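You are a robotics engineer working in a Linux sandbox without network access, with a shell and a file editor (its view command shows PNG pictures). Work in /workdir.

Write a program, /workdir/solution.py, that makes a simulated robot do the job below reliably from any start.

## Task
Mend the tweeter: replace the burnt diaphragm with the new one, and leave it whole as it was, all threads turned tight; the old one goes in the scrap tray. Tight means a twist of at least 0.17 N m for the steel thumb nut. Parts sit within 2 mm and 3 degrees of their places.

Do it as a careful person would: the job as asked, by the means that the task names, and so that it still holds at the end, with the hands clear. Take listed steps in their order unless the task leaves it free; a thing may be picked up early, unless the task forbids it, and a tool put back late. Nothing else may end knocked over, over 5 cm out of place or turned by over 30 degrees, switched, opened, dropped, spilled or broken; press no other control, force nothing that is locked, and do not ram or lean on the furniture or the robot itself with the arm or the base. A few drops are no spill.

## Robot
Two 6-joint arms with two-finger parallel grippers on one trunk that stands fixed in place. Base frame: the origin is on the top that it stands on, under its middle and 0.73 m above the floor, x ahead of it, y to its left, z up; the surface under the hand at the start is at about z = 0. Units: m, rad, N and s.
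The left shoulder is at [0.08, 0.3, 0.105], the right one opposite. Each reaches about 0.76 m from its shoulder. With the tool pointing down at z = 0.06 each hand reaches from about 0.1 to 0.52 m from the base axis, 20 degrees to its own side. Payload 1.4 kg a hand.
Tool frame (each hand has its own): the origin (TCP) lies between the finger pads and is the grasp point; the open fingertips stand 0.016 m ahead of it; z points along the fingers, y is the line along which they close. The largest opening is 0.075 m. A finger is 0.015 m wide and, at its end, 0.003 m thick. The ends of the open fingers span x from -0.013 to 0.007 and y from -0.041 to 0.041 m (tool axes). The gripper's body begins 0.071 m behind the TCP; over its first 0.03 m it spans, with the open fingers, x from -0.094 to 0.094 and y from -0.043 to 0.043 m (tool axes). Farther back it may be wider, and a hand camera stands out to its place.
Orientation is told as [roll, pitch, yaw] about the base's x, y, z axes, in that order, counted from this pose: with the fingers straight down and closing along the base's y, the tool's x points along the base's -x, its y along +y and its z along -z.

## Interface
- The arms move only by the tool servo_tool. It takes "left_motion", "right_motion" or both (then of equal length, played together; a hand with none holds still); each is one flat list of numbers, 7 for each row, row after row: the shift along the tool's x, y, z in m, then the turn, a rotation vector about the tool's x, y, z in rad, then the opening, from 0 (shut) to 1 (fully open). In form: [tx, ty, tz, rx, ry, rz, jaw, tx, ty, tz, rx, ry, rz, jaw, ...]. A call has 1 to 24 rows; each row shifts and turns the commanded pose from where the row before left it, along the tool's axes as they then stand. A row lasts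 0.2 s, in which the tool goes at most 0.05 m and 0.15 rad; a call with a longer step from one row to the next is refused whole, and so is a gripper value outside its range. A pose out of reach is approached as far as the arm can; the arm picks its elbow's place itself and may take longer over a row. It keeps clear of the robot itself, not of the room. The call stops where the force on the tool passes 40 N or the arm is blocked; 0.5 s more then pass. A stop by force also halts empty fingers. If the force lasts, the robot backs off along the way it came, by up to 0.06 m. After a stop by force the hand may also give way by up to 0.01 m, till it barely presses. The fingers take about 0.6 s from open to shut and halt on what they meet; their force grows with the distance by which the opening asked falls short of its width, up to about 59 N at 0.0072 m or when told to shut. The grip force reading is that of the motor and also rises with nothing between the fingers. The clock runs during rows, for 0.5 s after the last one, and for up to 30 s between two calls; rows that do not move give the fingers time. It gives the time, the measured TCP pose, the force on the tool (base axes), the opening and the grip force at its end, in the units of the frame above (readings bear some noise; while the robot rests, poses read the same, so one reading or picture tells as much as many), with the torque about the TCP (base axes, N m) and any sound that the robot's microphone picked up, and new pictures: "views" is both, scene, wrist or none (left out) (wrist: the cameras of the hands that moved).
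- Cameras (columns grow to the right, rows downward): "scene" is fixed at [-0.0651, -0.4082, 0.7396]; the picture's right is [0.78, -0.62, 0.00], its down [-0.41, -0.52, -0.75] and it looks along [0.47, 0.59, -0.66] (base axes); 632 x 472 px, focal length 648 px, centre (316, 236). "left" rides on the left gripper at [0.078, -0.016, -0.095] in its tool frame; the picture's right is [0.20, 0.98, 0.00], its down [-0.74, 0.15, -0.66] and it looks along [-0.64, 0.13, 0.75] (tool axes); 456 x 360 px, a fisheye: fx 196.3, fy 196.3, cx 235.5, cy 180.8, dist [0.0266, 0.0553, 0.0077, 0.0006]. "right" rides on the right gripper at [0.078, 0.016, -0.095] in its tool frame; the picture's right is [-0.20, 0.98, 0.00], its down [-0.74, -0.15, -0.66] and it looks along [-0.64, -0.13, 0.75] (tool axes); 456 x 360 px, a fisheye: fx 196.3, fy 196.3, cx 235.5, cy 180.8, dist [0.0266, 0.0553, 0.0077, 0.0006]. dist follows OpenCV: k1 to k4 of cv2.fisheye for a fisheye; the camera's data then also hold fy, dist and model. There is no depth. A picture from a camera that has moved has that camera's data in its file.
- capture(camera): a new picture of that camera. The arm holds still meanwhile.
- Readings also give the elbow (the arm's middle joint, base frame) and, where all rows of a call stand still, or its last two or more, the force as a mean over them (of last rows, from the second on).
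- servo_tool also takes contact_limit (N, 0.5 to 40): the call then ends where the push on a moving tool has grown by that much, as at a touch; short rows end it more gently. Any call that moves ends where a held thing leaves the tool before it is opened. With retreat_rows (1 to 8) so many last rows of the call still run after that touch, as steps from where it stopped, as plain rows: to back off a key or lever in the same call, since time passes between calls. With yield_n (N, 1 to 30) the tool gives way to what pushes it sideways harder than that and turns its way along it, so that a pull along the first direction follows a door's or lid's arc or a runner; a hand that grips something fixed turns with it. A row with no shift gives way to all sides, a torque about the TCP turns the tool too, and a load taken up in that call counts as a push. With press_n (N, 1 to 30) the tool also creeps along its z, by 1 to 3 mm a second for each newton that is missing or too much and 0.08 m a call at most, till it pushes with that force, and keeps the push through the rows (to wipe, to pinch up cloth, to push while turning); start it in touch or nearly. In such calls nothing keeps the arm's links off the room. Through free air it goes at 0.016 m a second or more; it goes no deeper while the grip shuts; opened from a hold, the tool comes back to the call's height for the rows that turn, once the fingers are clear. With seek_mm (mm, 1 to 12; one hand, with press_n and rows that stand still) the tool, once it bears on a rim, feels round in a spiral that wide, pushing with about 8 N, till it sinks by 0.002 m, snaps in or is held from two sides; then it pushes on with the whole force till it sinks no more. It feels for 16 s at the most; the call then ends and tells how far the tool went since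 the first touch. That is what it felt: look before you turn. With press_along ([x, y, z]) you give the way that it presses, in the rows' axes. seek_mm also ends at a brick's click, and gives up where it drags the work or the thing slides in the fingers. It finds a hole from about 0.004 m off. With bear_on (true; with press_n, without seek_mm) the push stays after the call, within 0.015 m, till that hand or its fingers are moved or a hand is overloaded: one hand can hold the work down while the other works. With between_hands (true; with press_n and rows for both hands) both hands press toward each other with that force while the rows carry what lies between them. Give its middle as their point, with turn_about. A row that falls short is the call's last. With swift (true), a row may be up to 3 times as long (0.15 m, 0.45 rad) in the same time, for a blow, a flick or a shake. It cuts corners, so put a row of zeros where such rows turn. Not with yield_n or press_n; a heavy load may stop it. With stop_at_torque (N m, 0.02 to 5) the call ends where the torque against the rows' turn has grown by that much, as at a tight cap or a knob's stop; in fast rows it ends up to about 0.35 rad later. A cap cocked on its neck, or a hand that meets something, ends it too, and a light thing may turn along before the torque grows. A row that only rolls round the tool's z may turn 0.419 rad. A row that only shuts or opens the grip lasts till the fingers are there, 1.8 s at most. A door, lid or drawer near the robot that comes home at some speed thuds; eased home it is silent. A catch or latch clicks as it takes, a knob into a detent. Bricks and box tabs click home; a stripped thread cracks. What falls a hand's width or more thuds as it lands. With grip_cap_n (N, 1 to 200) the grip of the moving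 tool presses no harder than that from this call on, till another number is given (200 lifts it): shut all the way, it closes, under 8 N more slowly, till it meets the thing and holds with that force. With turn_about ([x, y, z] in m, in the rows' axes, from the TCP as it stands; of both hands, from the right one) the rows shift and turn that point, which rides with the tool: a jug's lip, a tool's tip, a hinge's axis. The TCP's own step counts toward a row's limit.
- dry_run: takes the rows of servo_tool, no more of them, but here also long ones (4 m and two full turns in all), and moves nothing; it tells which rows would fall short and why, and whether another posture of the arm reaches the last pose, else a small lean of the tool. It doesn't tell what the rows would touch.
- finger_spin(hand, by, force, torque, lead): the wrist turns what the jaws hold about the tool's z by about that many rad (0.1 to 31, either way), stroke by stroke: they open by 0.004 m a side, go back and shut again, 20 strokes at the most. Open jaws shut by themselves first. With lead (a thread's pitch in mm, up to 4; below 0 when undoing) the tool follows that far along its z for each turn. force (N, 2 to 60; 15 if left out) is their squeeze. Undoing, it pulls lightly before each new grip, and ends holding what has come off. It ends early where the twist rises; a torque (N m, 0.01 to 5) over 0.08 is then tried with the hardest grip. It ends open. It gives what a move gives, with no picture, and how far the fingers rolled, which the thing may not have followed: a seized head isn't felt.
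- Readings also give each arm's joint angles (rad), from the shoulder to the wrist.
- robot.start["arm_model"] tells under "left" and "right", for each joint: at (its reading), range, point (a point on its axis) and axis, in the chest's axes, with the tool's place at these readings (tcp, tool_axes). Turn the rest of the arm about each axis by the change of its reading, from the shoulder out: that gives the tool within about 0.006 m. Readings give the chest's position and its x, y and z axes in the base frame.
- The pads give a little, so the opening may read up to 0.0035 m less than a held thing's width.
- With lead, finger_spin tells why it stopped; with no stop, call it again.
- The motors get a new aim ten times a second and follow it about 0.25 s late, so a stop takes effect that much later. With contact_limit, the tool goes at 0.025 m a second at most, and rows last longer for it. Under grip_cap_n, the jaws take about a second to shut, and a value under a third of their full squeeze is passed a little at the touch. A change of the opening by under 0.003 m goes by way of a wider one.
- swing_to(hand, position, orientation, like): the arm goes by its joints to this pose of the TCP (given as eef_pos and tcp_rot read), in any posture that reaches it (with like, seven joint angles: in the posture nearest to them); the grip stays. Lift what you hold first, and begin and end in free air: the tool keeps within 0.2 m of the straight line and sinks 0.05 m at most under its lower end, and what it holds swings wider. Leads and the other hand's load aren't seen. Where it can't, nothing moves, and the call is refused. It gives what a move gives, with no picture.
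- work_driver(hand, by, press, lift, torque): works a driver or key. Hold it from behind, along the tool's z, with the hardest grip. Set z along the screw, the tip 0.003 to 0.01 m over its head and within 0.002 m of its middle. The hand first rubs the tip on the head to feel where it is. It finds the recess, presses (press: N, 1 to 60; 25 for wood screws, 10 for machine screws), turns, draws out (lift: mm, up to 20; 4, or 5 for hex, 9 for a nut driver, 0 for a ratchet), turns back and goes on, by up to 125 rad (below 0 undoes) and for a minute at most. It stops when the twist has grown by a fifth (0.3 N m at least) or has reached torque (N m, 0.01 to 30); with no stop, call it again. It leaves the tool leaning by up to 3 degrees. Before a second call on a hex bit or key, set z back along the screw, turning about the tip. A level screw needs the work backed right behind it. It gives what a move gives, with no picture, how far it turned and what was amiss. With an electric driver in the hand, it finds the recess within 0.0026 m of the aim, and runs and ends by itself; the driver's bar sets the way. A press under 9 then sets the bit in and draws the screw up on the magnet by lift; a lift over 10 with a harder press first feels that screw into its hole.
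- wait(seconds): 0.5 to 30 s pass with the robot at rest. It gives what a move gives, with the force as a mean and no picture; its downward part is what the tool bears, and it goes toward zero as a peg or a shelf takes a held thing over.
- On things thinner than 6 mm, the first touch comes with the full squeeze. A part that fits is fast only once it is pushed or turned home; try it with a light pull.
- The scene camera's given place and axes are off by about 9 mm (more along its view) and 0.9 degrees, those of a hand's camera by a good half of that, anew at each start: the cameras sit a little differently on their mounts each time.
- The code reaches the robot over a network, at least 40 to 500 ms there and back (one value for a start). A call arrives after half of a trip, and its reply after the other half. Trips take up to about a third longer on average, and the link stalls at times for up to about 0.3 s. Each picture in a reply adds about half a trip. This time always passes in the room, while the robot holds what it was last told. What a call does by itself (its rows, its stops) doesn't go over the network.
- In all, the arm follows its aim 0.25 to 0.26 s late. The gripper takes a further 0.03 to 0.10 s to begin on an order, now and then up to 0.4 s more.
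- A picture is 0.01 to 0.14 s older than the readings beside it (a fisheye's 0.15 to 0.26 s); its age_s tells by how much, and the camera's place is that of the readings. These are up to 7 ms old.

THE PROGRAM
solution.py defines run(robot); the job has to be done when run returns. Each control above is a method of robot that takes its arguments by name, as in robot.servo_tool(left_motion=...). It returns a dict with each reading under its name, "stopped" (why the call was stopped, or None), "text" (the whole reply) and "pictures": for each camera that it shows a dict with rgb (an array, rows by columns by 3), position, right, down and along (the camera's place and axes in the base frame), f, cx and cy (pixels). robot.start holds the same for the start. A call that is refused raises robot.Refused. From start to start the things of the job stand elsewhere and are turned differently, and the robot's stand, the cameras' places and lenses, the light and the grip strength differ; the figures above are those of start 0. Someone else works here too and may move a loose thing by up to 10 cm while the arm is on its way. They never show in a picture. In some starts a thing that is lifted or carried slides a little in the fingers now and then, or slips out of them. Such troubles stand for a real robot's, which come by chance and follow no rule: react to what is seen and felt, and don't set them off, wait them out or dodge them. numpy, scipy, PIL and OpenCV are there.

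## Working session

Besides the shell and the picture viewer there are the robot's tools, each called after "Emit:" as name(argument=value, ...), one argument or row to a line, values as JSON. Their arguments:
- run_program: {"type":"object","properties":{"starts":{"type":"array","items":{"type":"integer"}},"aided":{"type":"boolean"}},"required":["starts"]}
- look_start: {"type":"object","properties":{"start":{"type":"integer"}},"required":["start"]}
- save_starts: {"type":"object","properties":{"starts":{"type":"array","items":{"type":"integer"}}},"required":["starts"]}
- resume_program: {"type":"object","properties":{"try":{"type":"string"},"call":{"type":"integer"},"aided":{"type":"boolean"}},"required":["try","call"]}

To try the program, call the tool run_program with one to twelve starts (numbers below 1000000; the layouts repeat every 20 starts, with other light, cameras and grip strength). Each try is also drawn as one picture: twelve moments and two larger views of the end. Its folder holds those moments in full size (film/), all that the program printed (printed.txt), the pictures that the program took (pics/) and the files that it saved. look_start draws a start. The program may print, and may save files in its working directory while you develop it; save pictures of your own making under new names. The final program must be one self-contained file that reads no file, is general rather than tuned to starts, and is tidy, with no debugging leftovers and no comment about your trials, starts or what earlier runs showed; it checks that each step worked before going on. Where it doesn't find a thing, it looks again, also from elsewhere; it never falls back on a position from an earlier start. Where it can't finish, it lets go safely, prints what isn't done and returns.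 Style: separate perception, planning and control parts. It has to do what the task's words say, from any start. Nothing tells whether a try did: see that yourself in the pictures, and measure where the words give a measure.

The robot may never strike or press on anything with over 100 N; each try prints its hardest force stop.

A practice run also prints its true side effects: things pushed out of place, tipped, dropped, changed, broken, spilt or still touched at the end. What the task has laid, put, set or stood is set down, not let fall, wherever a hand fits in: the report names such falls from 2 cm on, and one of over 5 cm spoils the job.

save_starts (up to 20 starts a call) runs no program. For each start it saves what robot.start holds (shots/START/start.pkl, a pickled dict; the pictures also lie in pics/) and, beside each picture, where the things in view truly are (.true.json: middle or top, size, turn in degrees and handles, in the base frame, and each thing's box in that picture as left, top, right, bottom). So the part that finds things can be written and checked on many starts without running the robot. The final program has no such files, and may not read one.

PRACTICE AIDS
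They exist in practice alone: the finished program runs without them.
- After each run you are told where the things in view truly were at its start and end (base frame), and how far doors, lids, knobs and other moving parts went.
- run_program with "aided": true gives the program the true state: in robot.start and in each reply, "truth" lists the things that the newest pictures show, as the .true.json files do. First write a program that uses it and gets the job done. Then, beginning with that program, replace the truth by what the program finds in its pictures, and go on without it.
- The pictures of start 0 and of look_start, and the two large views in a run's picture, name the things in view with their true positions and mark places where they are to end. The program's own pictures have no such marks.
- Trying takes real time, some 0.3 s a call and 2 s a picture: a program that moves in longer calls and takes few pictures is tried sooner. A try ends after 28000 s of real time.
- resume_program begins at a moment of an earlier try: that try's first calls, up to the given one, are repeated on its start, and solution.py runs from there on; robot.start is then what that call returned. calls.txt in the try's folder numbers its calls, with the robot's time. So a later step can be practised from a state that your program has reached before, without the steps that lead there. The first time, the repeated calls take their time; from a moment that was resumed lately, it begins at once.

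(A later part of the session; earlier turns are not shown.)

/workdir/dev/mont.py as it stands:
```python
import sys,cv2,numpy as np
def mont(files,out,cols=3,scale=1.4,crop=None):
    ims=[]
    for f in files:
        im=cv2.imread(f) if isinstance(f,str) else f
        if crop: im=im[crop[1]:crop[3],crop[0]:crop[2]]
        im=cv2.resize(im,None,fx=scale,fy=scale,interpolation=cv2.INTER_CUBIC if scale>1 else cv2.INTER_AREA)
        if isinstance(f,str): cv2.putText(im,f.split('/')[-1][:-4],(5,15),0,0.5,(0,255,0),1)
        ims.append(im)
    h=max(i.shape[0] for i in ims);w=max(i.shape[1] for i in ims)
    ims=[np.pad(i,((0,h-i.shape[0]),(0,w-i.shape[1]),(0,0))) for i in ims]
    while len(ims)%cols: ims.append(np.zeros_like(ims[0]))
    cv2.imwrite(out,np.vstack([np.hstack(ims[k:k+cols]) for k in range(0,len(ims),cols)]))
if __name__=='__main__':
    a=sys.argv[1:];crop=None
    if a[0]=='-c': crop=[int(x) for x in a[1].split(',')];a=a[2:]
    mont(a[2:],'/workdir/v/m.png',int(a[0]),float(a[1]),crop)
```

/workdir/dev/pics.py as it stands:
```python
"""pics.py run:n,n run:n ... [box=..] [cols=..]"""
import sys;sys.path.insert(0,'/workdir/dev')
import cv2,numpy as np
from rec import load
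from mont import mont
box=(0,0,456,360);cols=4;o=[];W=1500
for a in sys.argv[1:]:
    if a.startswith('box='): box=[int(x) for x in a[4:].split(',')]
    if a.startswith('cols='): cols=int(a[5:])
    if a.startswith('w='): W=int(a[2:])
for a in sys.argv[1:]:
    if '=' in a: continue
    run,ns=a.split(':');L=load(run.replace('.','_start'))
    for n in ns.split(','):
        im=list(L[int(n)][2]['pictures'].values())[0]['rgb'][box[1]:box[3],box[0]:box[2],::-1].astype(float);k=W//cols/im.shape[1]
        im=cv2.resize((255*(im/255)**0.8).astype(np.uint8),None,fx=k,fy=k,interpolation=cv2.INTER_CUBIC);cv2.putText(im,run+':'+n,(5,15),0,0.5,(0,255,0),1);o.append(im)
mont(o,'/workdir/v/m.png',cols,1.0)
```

View /workdir/v/m.png

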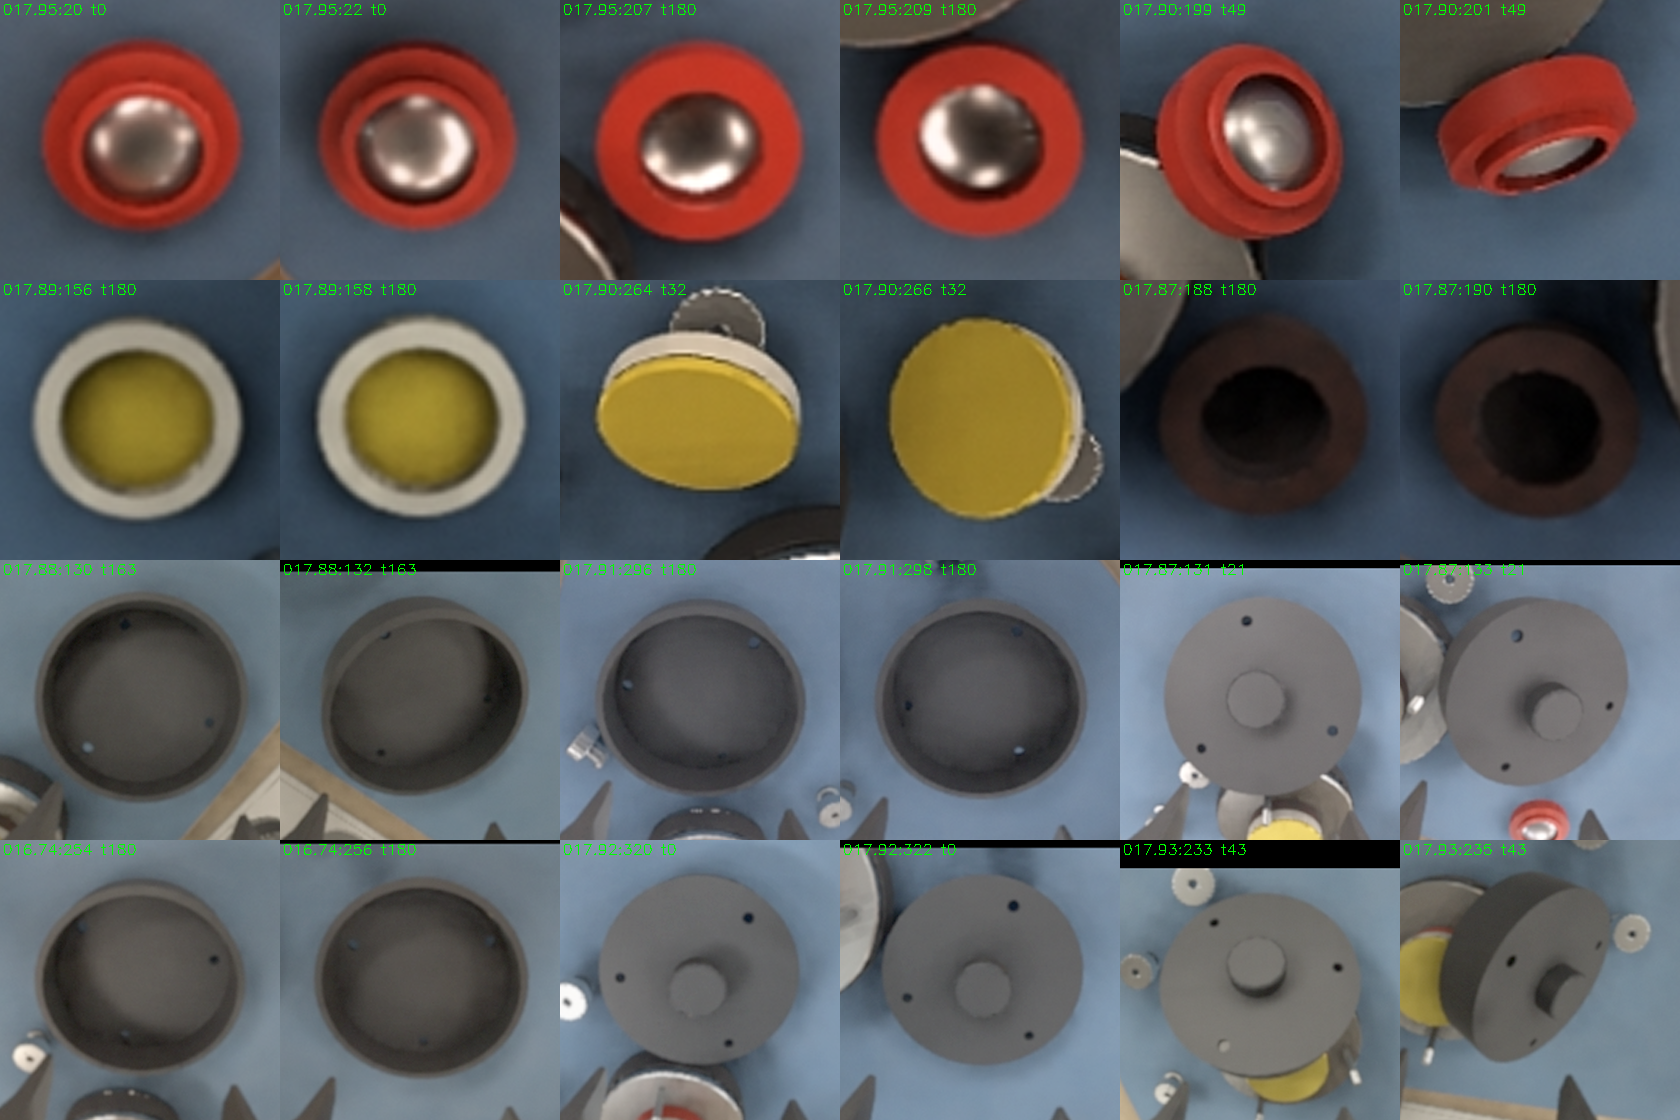

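```bash
cd /workdir && awk '/^@452/{p=1} p' runs/017_start93/sum.txt | grep -v WEAK | cut -c1-150 | head -24; grep -A1 -E '^#(459|461|463) ' runs/017_start93/log.txt | cut -c1-200;  echo; awk '/^@228/{p=1} p' runs/017_start94/sum.txt | grep -E '^(==|!!|@|#[0-9]+ (STOP|ident|found|sits|no close|taken|WEAK))' | cut -c1-150 | head -50; python3 dev/pics.py 017.93:456,458,460,462 017.94:262,265,269,273 cols=4 w=1700
```

```text
@452 DROP thumb nut from d58 z124 to 43 0 z89 tilt 0
!! #452 thumb nut: it slipped from the fingers 
#458 ident thumb nut guess 315 32 11 0.37 axis 0.00 0.00 1.00 e[0.6 0.5 -0.6] z11
== #458 t1004 screw_on thumb nut at 313 39 11
#460 loc nut 0.61 d[0.1 0.1] e[0.8 0.6 -0.6] z11
#462 loc nut 0.56 d[-0.2 0.1] e[0.6 0.7 -0.6] z11
#463 STOP stopped in row 7 (left hand): the force on the tool passed its limit at 40 N (the readings are from after the stop); the commanded pose is n
!! #463 thumb nut: the arm was stopped on its way 
#469 ident thumb nut guess 317 29 11 0.83 axis -0.15 -0.99 0.00 e[1.6 1.7 -0.7] z11
== #469 t1034 put_aside thumb nut at 316 52 23
#471 loc nut 0.83 d[-0.7 -3.4] e[0.8 -1.7 -0.7] z11 axis -0.15 -0.99 0.00
#473 loc nut 0.77 d[-0.0 1.1] e[-0.2 -0.3 -0.7] z11 axis -0.15 -0.99 0.00
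#474 STOP stopped in row 5 (left hand): the force on the tool passed its limit at 42 N (the readings are from after the stop); the commanded pose is n
!! #474 thumb nut: the arm was stopped on its way 
#480 ident thumb nut guess 423 80 76 0.28 NONE e[-1.4 31.5 -0.6] z76 yaw72
#484 ident thumb nut guess 312 23 11 0.43 axis 0.00 0.00 1.00 e[-0.5 0.7 -0.6] z11
== #484 t1099 screw_on thumb nut at 313 39 11
#486 loc nut 0.56 d[0.1 0.1] e[-0.4 0.9 -0.6] z11
#488 loc nut 0.55 d[-0.2 0.0] e[-0.6 0.9 -0.6] z11
#489 STOP stopped in row 7 (left hand): the force on the tool passed its limit at 40 N (the readings are from after the stop); the commanded pose is n
!! #489 thumb nut: the arm was stopped on its way 
#495 ident thumb nut guess 317 29 11 0.84 axis -0.16 -0.99 0.00 e[0.1 1.9 -0.7] z11
== #495 t1127 put_aside thumb nut at 316 52 23
#497 loc nut 0.88 d[0.1 -3.2] e[0.1 -1.3 -0.7] z11 axis -0.16 -0.99 0.00
#459 servo  t1010.3 w7 o0.0365 g0.0 F[-0.2, -1.4, 11.4] T[0.24, -0.01, 0.08]  
     at 312.2 40.0 90.6 yaw -1.01 lag -0.1 0.7 -16.6 
--
#461 servo  t1012.8 w6 o0.0363 g0.0 F[-3.4, 1.8, 23.5] T[0.53, -0.1, 0.18]  
     at 312.9 41.1 89.2 yaw -1.03 lag -0.6 0.3 -43.5 
--
#463 servo  t1016.4 w9 o0.0368 g0.1 F[0.6, -0.6, 8.0] T[0.13, -0.05, 0.02] stopped in row 7 (left hand): the force on the tool passed its limit at 40 N (the readings are from after the stop); the comm
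     at 309.1 46.2 91.9 yaw -1.03 lag 0.0 0.0 0.0 

@228 DROP damper cap from d85 z111 to -92 44 z17 tilt 0
!! #228 damper cap: it slipped from the fingers 
#234 ident damper cap guess 284 106 11 1.00 axis 0.00 0.00 1.00 e[-1.0 -0.3 -0.3] z11
== #234 t468 put_in new diaphragm at 377 66 47
#236 sits True e[-0.0 0.0 0.0] z47
== #236 t475 put_in damper cap at 282 107 11
#247 taken o0.0547 g25.4 yaw-0.23 e[-0.1 -0.7 -0.6] z20
#261 sits True e[-0.0 1.0 -0.3] z59
== #261 t504 put_in rear cover at 292 272 11
!! #263 rear cover: the rear cover is not where it was 
#265 no closeups 320 359 11
#269 ident rear cover guess 372 71 25 0.99 NONE e[43.6 -290.6 14.0] z11 dy11.1
#273 ident rear cover guess 323 119 55 0.41 NONE e[-3.5 -240.8 44.0] z11 dy11.1
#279 ident rear cover guess 361 82 25 1.04 NONE e[32.9 -279.0 14.0] z11 dy11.1
#287 ident rear cover guess 352 142 55 0.84 NONE e[26.1 -219.4 44.0] z11 dy11.1
#293 ident rear cover guess 334 96 55 0.90 NONE e[6.4 -264.7 44.0] z11 dy11.1
#299 ident rear cover guess 343 79 55 1.03 NONE e[15.1 -281.3 44.0] z11 dy11.1
!! #317 rear cover: the rear cover is not in sight 
#323 ident rear cover guess 374 65 25 1.00 axis -0.00 -0.00 1.00 e[51.0 -295.6 0.1] z11 dy12.7
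== #323 t685 put_in damper cap at 376 66 59
#325 sits True e[-0.0 1.0 -0.3] z59
== #325 t694 put_in rear cover at 379 66 11
#335 STOP stopped in row 4 (left hand): the force on the tool passed its limit at 42 N (the readings are from after the stop); the commanded pose is n
!! #335 rear cover: the arm was stopped on its way 
#341 ident rear cover guess 378 74 25 1.06 axis 0.01 0.01 1.00 e[48.5 -296.2 5.1] z11 dy14.9
== #341 t718 put_aside rear cover at 377 65 16
!! #355 rear cover: it slipped from the fingers 
#361 ident rear cover guess 372 65 25 1.07 NONE e[42.7 -296.4 14.0] z11 dy11.1
#367 ident rear cover guess 358 77 55 1.00 axis -0.00 -0.00 1.00 e[50.4 -296.4 0.0] z11 dy49.5
== #367 t767 put_in damper cap at 377 65 59
#369 sits False e[-2.0 1.0 -0.3] z59
!! #369 damper cap: it does not sit in its place 
#393 ident damper cap guess 425 28 25 0.00 NONE e[45.6 -38.2 -34.2] z59
!! #395 damper cap: the damper cap is not in sight 
!! #417 damper cap: the damper cap is not in sight 
!! #439 damper cap: the damper cap is not in sight 
#453 ident damper cap guess 425 27 25 0.00 NONE e[45.3 -39.0 -34.2] z59
!! #465 damper cap: the damper cap is not in sight 
!! #487 damper cap: the damper cap is not in sight 
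!! #488 Given up: the damper cap is not in sight. Not done: the new diaphragm is not in its place; the damper cap is not in its place; the rear cover Traceback (most recent call last):
  File "/workdir/dev/pics.py", line 15, in <module>
    im=list(L[int(n)][2]['pictures'].values())[0]['rgb'][box[1]:box[3],box[0]:box[2],::-1].astype(float);k=W//cols/im.shape[1]
       ~~~~~~~~~~~~~~~~~~~~~~~~~~~~~~~~~~~~~~~^^^
IndexError: list index out of range
```

View /workdir/v/m.png

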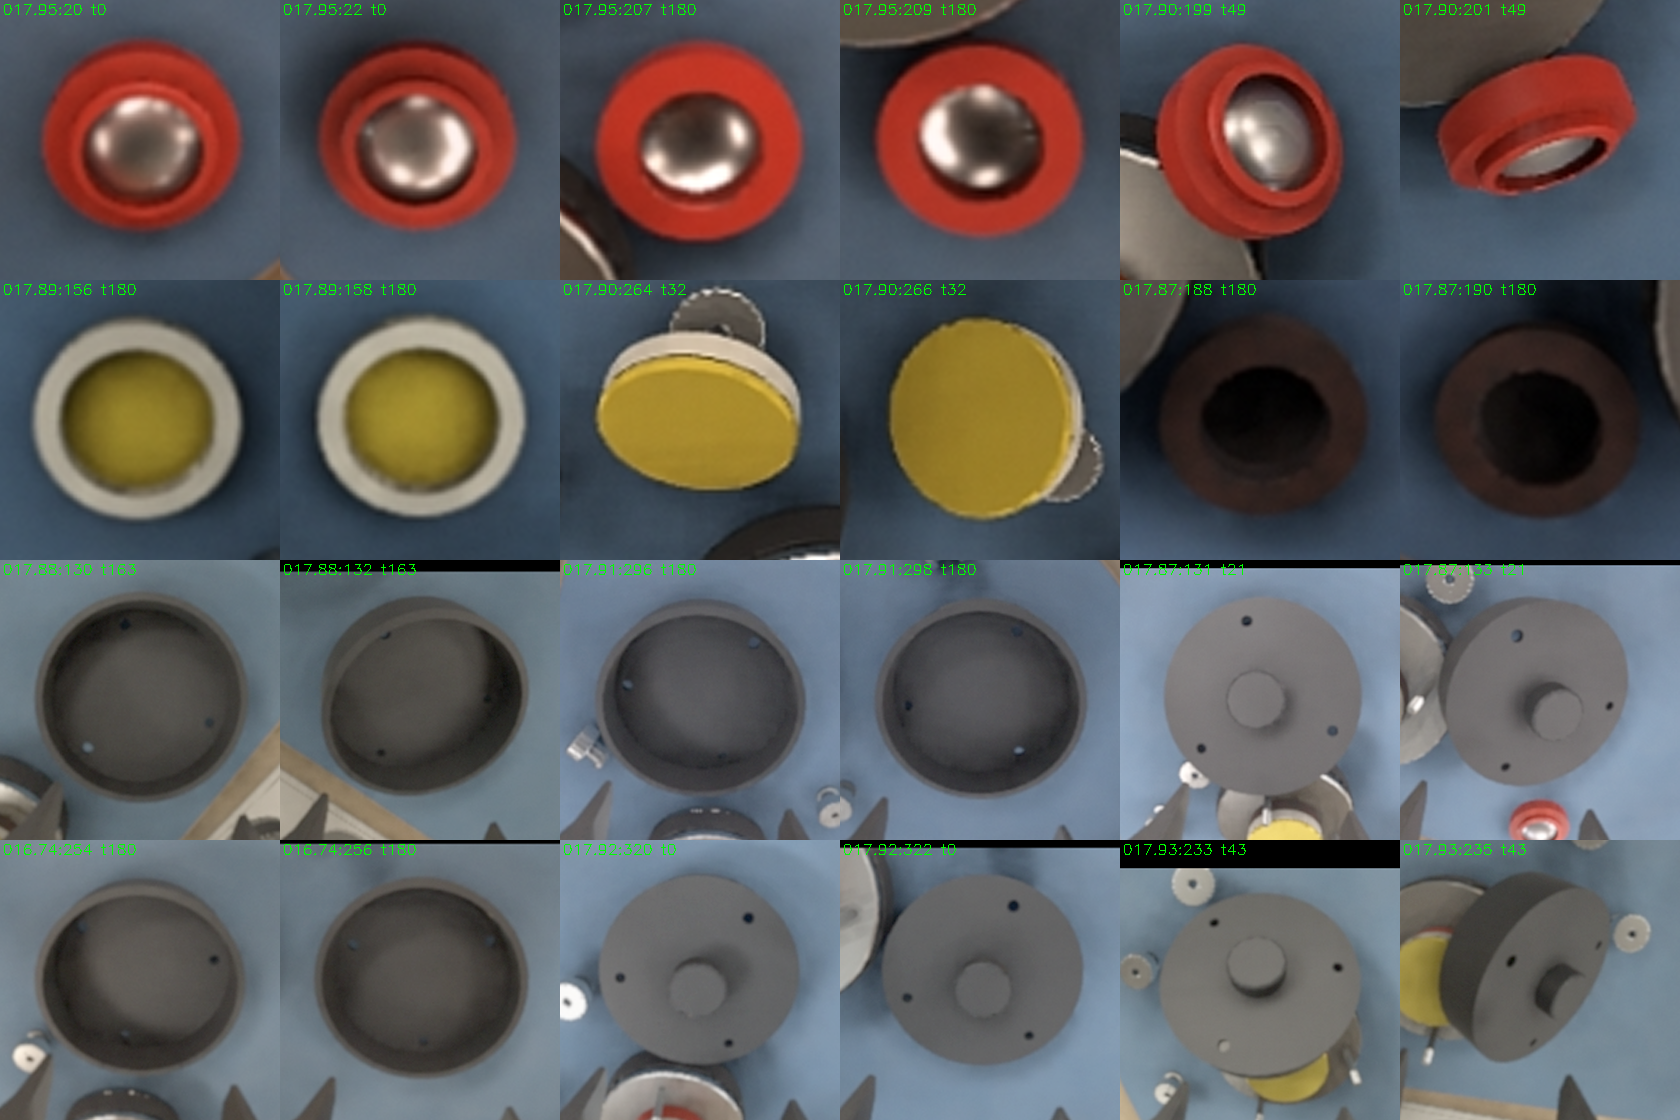

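```bash
cd /workdir && wc -l src/*.py && cat src/a_geometry.py src/b_things.py
```

```text
  159 src/a_geometry.py
  183 src/b_things.py
  784 src/c_perception.py
  269 src/d_planning.py
  113 src/e_control.py
  468 src/f_job.py
 1976 total
import cv2
import numpy as np
from scipy import ndimage
from scipy.spatial import ConvexHull
from scipy.spatial.transform import Rotation

UP = np.array([0.0, 0.0, 1.0])
TOOL_DOWN = np.diag([-1.0, 1.0, -1.0])


class Trouble(Exception):
    """A step did not work out."""


def turn(vector):
    """Rotation matrix of a rotation vector."""
    return cv2.Rodrigues(np.asarray(vector, float))[0]


def turn_vector(matrix):
    """Rotation vector of a rotation matrix."""
    return Rotation.from_matrix(matrix).as_rotvec()


def frame(position=(0, 0, 0), axes=None):
    """Homogeneous matrix of a place and its axes."""
    result = np.eye(4)
    result[:3, 3] = position
    if axes is not None:
        u, _, v = np.linalg.svd(axes)
        result[:3, :3] = u @ v
    return result


def inverse(pose):
    result = np.eye(4)
    result[:3, :3] = pose[:3, :3].T
    result[:3, 3] = -pose[:3, :3].T @ pose[:3, 3]
    return result


def carry(pose, points):
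    """Points given in the frame `pose`, told in the outer frame."""
    return np.asarray(points) @ pose[:3, :3].T + pose[:3, 3]


def shifted(pose, shift):
    result = pose.copy()
    result[:3, 3] += shift
    return result


def upright(x, y, z, yaw=0.0):
    return frame((x, y, z), turn(UP * yaw))


def gap(target, pose):
    """Shift and rotation vector, in the outer frame, that lead from pose to target."""
    return np.r_[target[:3, 3] - pose[:3, 3], turn_vector(target[:3, :3] @ pose[:3, :3].T)]


def nudged(pose, step):
    """The pose after a step as `gap` tells it."""
    result = shifted(pose, step[:3])
    result[:3, :3] = turn(step[3:]) @ pose[:3, :3]
    return result


def hand_pose(position, yaw, lean=0.0):
    """Tool pose with the fingers down; `lean` tips them away from the camera's side."""
    return frame(position, turn(UP * yaw) @ turn((0, -lean, 0)) @ TOOL_DOWN)


def hand_yaw(pose):
    return np.arctan2(-pose[0, 1], pose[1, 1])


def hand_lean(pose):
    return np.arctan2(pose[:3, 2] @ heading(hand_yaw(pose)), -pose[2, 2])


def yaw_of(pose):
    return np.arctan2(pose[1, 0], pose[0, 0])


def between(start, end, pace, turn_pace):
    """Even steps from one pose to another, the latter included."""
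    step = gap(end, start)
    count = int(np.ceil(max(norm(step[:3]) / pace, norm(step[3:]) / turn_pace, 1)))
    return [nudged(start, step * i / count) for i in range(1, count + 1)]


def heading(angle):
    return np.array([np.cos(angle), np.sin(angle), 0.0])


def wrap(angle, period=2 * np.pi):
    return (angle + period / 2) % period - period / 2


def norm(vector, axis=None):
    return np.linalg.norm(vector, axis=axis)


def apart(place, other):
    """Distance as seen from above."""
    return norm(np.asarray(place)[..., :2] - np.asarray(other)[..., :2], -1)


class Linkage:
    """The arm's nominal kinematics, over its six real joints."""

    def __init__(self, start, side):
        model = start["arm_model"][side]
        chest = frame(start["chest position"], np.array(start["chest axes"]).T)
        self.used = [i for i, axis in enumerate(model["axis"]) if norm(axis) > 0.5]
        self.home = np.array(model["at"])[self.used]
        self.limits = np.array(model["range"])[self.used]
        self.limits[2, 0] = max(self.limits[2, 0], 0.5)  # A stretched elbow spoils the force reading.
        self.points = carry(chest, np.array(model["point"])[self.used])
        axes = np.array(model["axis"])[self.used] @ chest[:3, :3].T
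        self.axes = axes / norm(axes, 1)[:, None]
        self.tool = chest @ frame(model["tcp"], np.array(model["tool_axes"]).T)

    def chain(self, joints):
        """Tool pose, and a point on and the direction of each joint's axis."""
        pose, points, axes = np.eye(4), [], []
        for point, axis, angle in zip(self.points, self.axes, joints - self.home):
            points.append(carry(pose, point))
            axes.append(pose[:3, :3] @ axis)
            step = np.eye(4)
            step[:3, :3] = turn(axis * angle)
            step[:3, 3] = point - step[:3, :3] @ point
            pose = pose @ step
        return pose @ self.tool, np.array(points), np.array(axes)

    def solve(self, target, joints, low=-np.inf, high=np.inf):
        """Joint angles near `joints` that give the target pose, and how far they miss it.

        Where the bounds do not allow the pose, its turn gives way rather than its place.
        """
        joints, weights = np.clip(joints, low, high), np.repeat((1.0, 0.03), 3)
        for _ in range(40):
            pose, points, axes = self.chain(joints)
            error = gap(target, pose) * weights
            slopes = np.hstack([np.cross(axes, pose[:3, 3] - points), axes]) * weights
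            free = np.ones(6, bool)
            for _ in range(3):
                used = slopes * free[:, None]
                step = np.linalg.solve(used @ used.T + 1e-7 * np.eye(6), used @ error)
                free &= ~((joints <= low) & (step < 0) | (joints >= high) & (step > 0))
            if np.abs(step).max() < 1e-6:
                break
            joints = np.clip(joints + step * min(1.0, 0.3 / np.abs(step).max()), low, high)
        return joints, norm(error)

    def bearing(self, position):
        """The direction in which the arm stretches to reach a place."""
        return np.arctan2(position[1] - self.points[0][1], position[0] - self.points[0][0])


# ---------------------------------------------------------------------------------------------
# What is known of the things: sizes in metres, each from its foot
# ---------------------------------------------------------------------------------------------

class Solid:
    """A convex body. `rim` rows hold a point, its outward normal and the rim's direction."""

    def __init__(self, corners, rim=()):
        self.corners = np.asarray(corners, float)
        self.planes = np.unique(ConvexHull(self.corners).equations.round(9), axis=0)
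        self.rim = np.reshape(rim, (-1, 9))

    def distance(self, points):
        return (points @ self.planes[:, :3].T + self.planes[:, 3]).max(axis=-1)

    def meet(self, eye, rays):
        """After how many of their lengths rays from the eye enter the body, and its normal there."""
        slope = rays @ self.planes[:, :3].T
        slope = np.where(np.abs(slope) < 1e-12, 1e-12, slope)
        meeting = -(self.planes[:, :3] @ eye + self.planes[:, 3]) / slope
        entries = np.where(slope < 0, meeting, 0)
        entry, leaving = entries.max(-1), np.where(slope > 0, meeting, np.inf).min(-1)
        return np.where(entry < leaving, entry, np.inf), self.planes[entries.argmax(-1), :3]

    def crossed(self, eye, rays):
        return np.isfinite(self.meet(eye, rays)[0])


def circle(radius, z, centre=(0, 0)):
    count = max(16, int(radius * 1500))
    angles = np.arange(count) * 2 * np.pi / count
    outward = np.c_[np.cos(angles), np.sin(angles), np.zeros(count)]
    return np.hstack([np.r_[centre, z] + radius * outward, outward, np.cross(UP, outward)])


def rectangle(half, z, corner):
    rows = []
    for quarter in range(4):
        outward = heading(quarter * np.pi / 2)
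        along = np.cross(UP, outward)
        reach = half[1 - quarter % 2] - corner
        rows += [np.r_[outward * half[quarter % 2] + along * step + UP * z, outward, along]
                 for step in np.linspace(-reach, reach, int(reach / 0.004))]
    return np.array(rows)


def drum(radius, low, high, centre=(0, 0)):
    rim = np.vstack([circle(radius, low, centre), circle(radius, high, centre)])
    return Solid(rim[:, :3], rim)


def block(x_range, y_range, z_range, rim=()):
    return Solid([(x, y, z) for x in x_range for y in y_range for z in z_range], rim)


def placed(pose, rim):
    axes = pose[:3, :3].T
    return np.hstack([carry(pose, rim[:, :3]), rim[:, 3:6] @ axes, rim[:, 6:] @ axes])


class Kind:
    """A sort of thing: its bodies, those that show its colour, and how the fingers take it.

    `grip` holds the fingertips' height over its foot, and how far beyond the TCP its axis crosses
    the middle of the pads. `leans` lists the hand's leans that suit it, the best first. `waist` is
    the height of the middle of its widest part.
    """

    def __init__(self, name, solids, colour=None, coloured=None, width=0.0, grip=None, leans=()):
        self.name, self.solids, self.colour = name, solids, colour
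        self.coloured = solids if coloured is None else coloured
        self.width, self.grip, self.leans = width, grip, leans
        self.outline = np.vstack([np.zeros((0, 9))] + [solid.rim for solid in self.coloured])
        self.points = np.vstack([solid.rim[:, :3] for solid in solids])
        self.radius = norm(self.points[:, :2], 1).max()
        self.height = self.points[:, 2].max()
        self.waist = solids[0].corners[:, 2].mean()


class Thing:
    """A thing in the world. It may ride on a carrier: the magnet or the arm."""

    def __init__(self, kind, pose, carrier=None):
        self.kind, self.lost = kind, False
        self.put(pose, carrier)

    def put(self, pose, carrier=None):
        self.carrier = carrier
        self.local = pose if carrier is None else inverse(carrier.pose) @ pose

    @property
    def pose(self):
        return self.local if self.carrier is None else self.carrier.pose @ self.local

    @property
    def foot(self):
        return self.pose[:3, 3]

    @property
    def points(self):
        return carry(self.pose, self.kind.points)

    @property
    def middle(self):
        return carry(self.pose, UP * self.kind.height / 2)

    @property
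    def toppled(self):
        return self.pose[2, 2] < 0.6

    @property
    def astray(self):
        """Whether it is loose, but does not stand flat on the board."""
        return self.carrier is None and (self.pose[2, 2] < 0.995 or self.foot[2] > BOARD_TOP + 0.003)

    def depth(self, eye, points, solids=None):
        """Where lines of sight from the eye meet the thing: 1 is at the points themselves."""
        back = inverse(self.pose)
        eye, points = carry(back, eye), carry(back, points)
        return np.min([solid.meet(eye, points - eye)[0] for solid in solids or self.kind.solids], 0)

    def crossed(self, eye, points, solids=None):
        return np.isfinite(self.depth(eye, points, solids))


def resting(kind, axes, place):
    """The pose in which a thing with these axes rests with its middle over a place."""
    pose = frame(place - axes[:, 2] * kind.height / 2, axes)
    return shifted(pose, UP * (place[2] - carry(pose, kind.points)[:, 2].min()))


BOARD_TOP = 0.011
BOARD_HALF = np.array([0.1626, 0.368])
BOARD_CORNER = 0.04
BOARD_RIM = rectangle(BOARD_HALF, 0.0, BOARD_CORNER)

PLATE_TOP = 0.036
CAP_SEAT = 0.048
COVER_TOP = 0.029
STUD_TOP = 0.0763
STUD_ANGLES = np.arange(3) * 2 * np.pi / 3
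STUD_PLACES = np.array([0.043 * heading(angle) for angle in STUD_ANGLES])
THREAD_PITCH = 0.0008
THREAD_LENGTH = 0.0048
TRAY_HALF = np.array([0.06, 0.048])
TRAY_WALL = 0.004
POLE_HEIGHT = 0.005

MAGNET_BODY = [drum(0.056, 0.006, 0.027), drum(0.053, 0.027, PLATE_TOP)]
STUDS = [drum(0.0026, PLATE_TOP, STUD_TOP, place[:2]) for place in STUD_PLACES]
MAGNET = Kind("magnet", MAGNET_BODY + STUDS, "dark", MAGNET_BODY)
COVER = Kind("rear cover", [drum(0.055, 0, COVER_TOP), drum(0.015, COVER_TOP, 0.044)], "dark",
             width=0.030, grip=(0.031, 0.009), leans=(0.25, 0.32))
NUT = Kind("thumb nut", [drum(0.0123, 0.013, 0.0248), drum(0.0063, 0.003, 0.013),
                         drum(0.0085, 0, 0.003)], coloured=[],
           width=0.0245, grip=(0.0045, 0.0), leans=(0.22, 0.3, 0.1, 0.45, -0.1))
CAP = Kind("damper cap", [drum(0.0275, 0, 0.0115)], "yellow", [drum(0.0277, 0.0092, 0.0107)],
           width=0.055, grip=(0.0028, 0.011), leans=(0.12, 0.2))
DIAPHRAGM_BODY = [drum(0.028, 0.0003, 0.012), drum(0.021, 0.012, 0.018)]
NEW = Kind("new diaphragm", DIAPHRAGM_BODY, "red",
           width=0.056, grip=(0.003, 0.011), leans=(0.1, 0.17))
BURNT = Kind("burnt diaphragm", DIAPHRAGM_BODY, "brown",
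             width=0.056, grip=(0.003, 0.011), leans=(0.15, 0.22))
TRAY = Kind("scrap tray",
            [block((-0.06, 0.06), (-0.048, 0.048), (0, 0.024),
                   np.vstack([rectangle(TRAY_HALF, z, 0.008) for z in (0, 0.024)]))], "yellow")

MAX_OPENING = 0.075
FINGERTIP = np.array([0.0038, 0.0022, 0.016])
FINGER = np.array([(0.006, -0.001, 0.018), (0.006, 0.005, 0.018), (-0.008, -0.001, 0.018),
                   (-0.008, 0.005, 0.018), (0.007, -0.001, -0.06), (0.005, 0.026, -0.052),
                   (-0.08, -0.001, -0.06), (-0.08, 0.026, -0.052), (0.005, 0.026, -0.075),
                   (0.005, -0.001, -0.075)])
PALM = block((-0.1, 0), (-0.066, 0.066), (-0.3, -0.064))
HEEL = np.array([-0.094, 0.0, -0.071])
CAMERA = block((0.06, 0.098), (-0.036, 0.004), (-0.115, -0.08))
WRIST = drum(0.085, -0.22, -0.14)


def fingers(opening):
    return [Solid((FINGER + (0, opening / 2, 0)) * (1, side, 1)) for side in (1, -1)]
```

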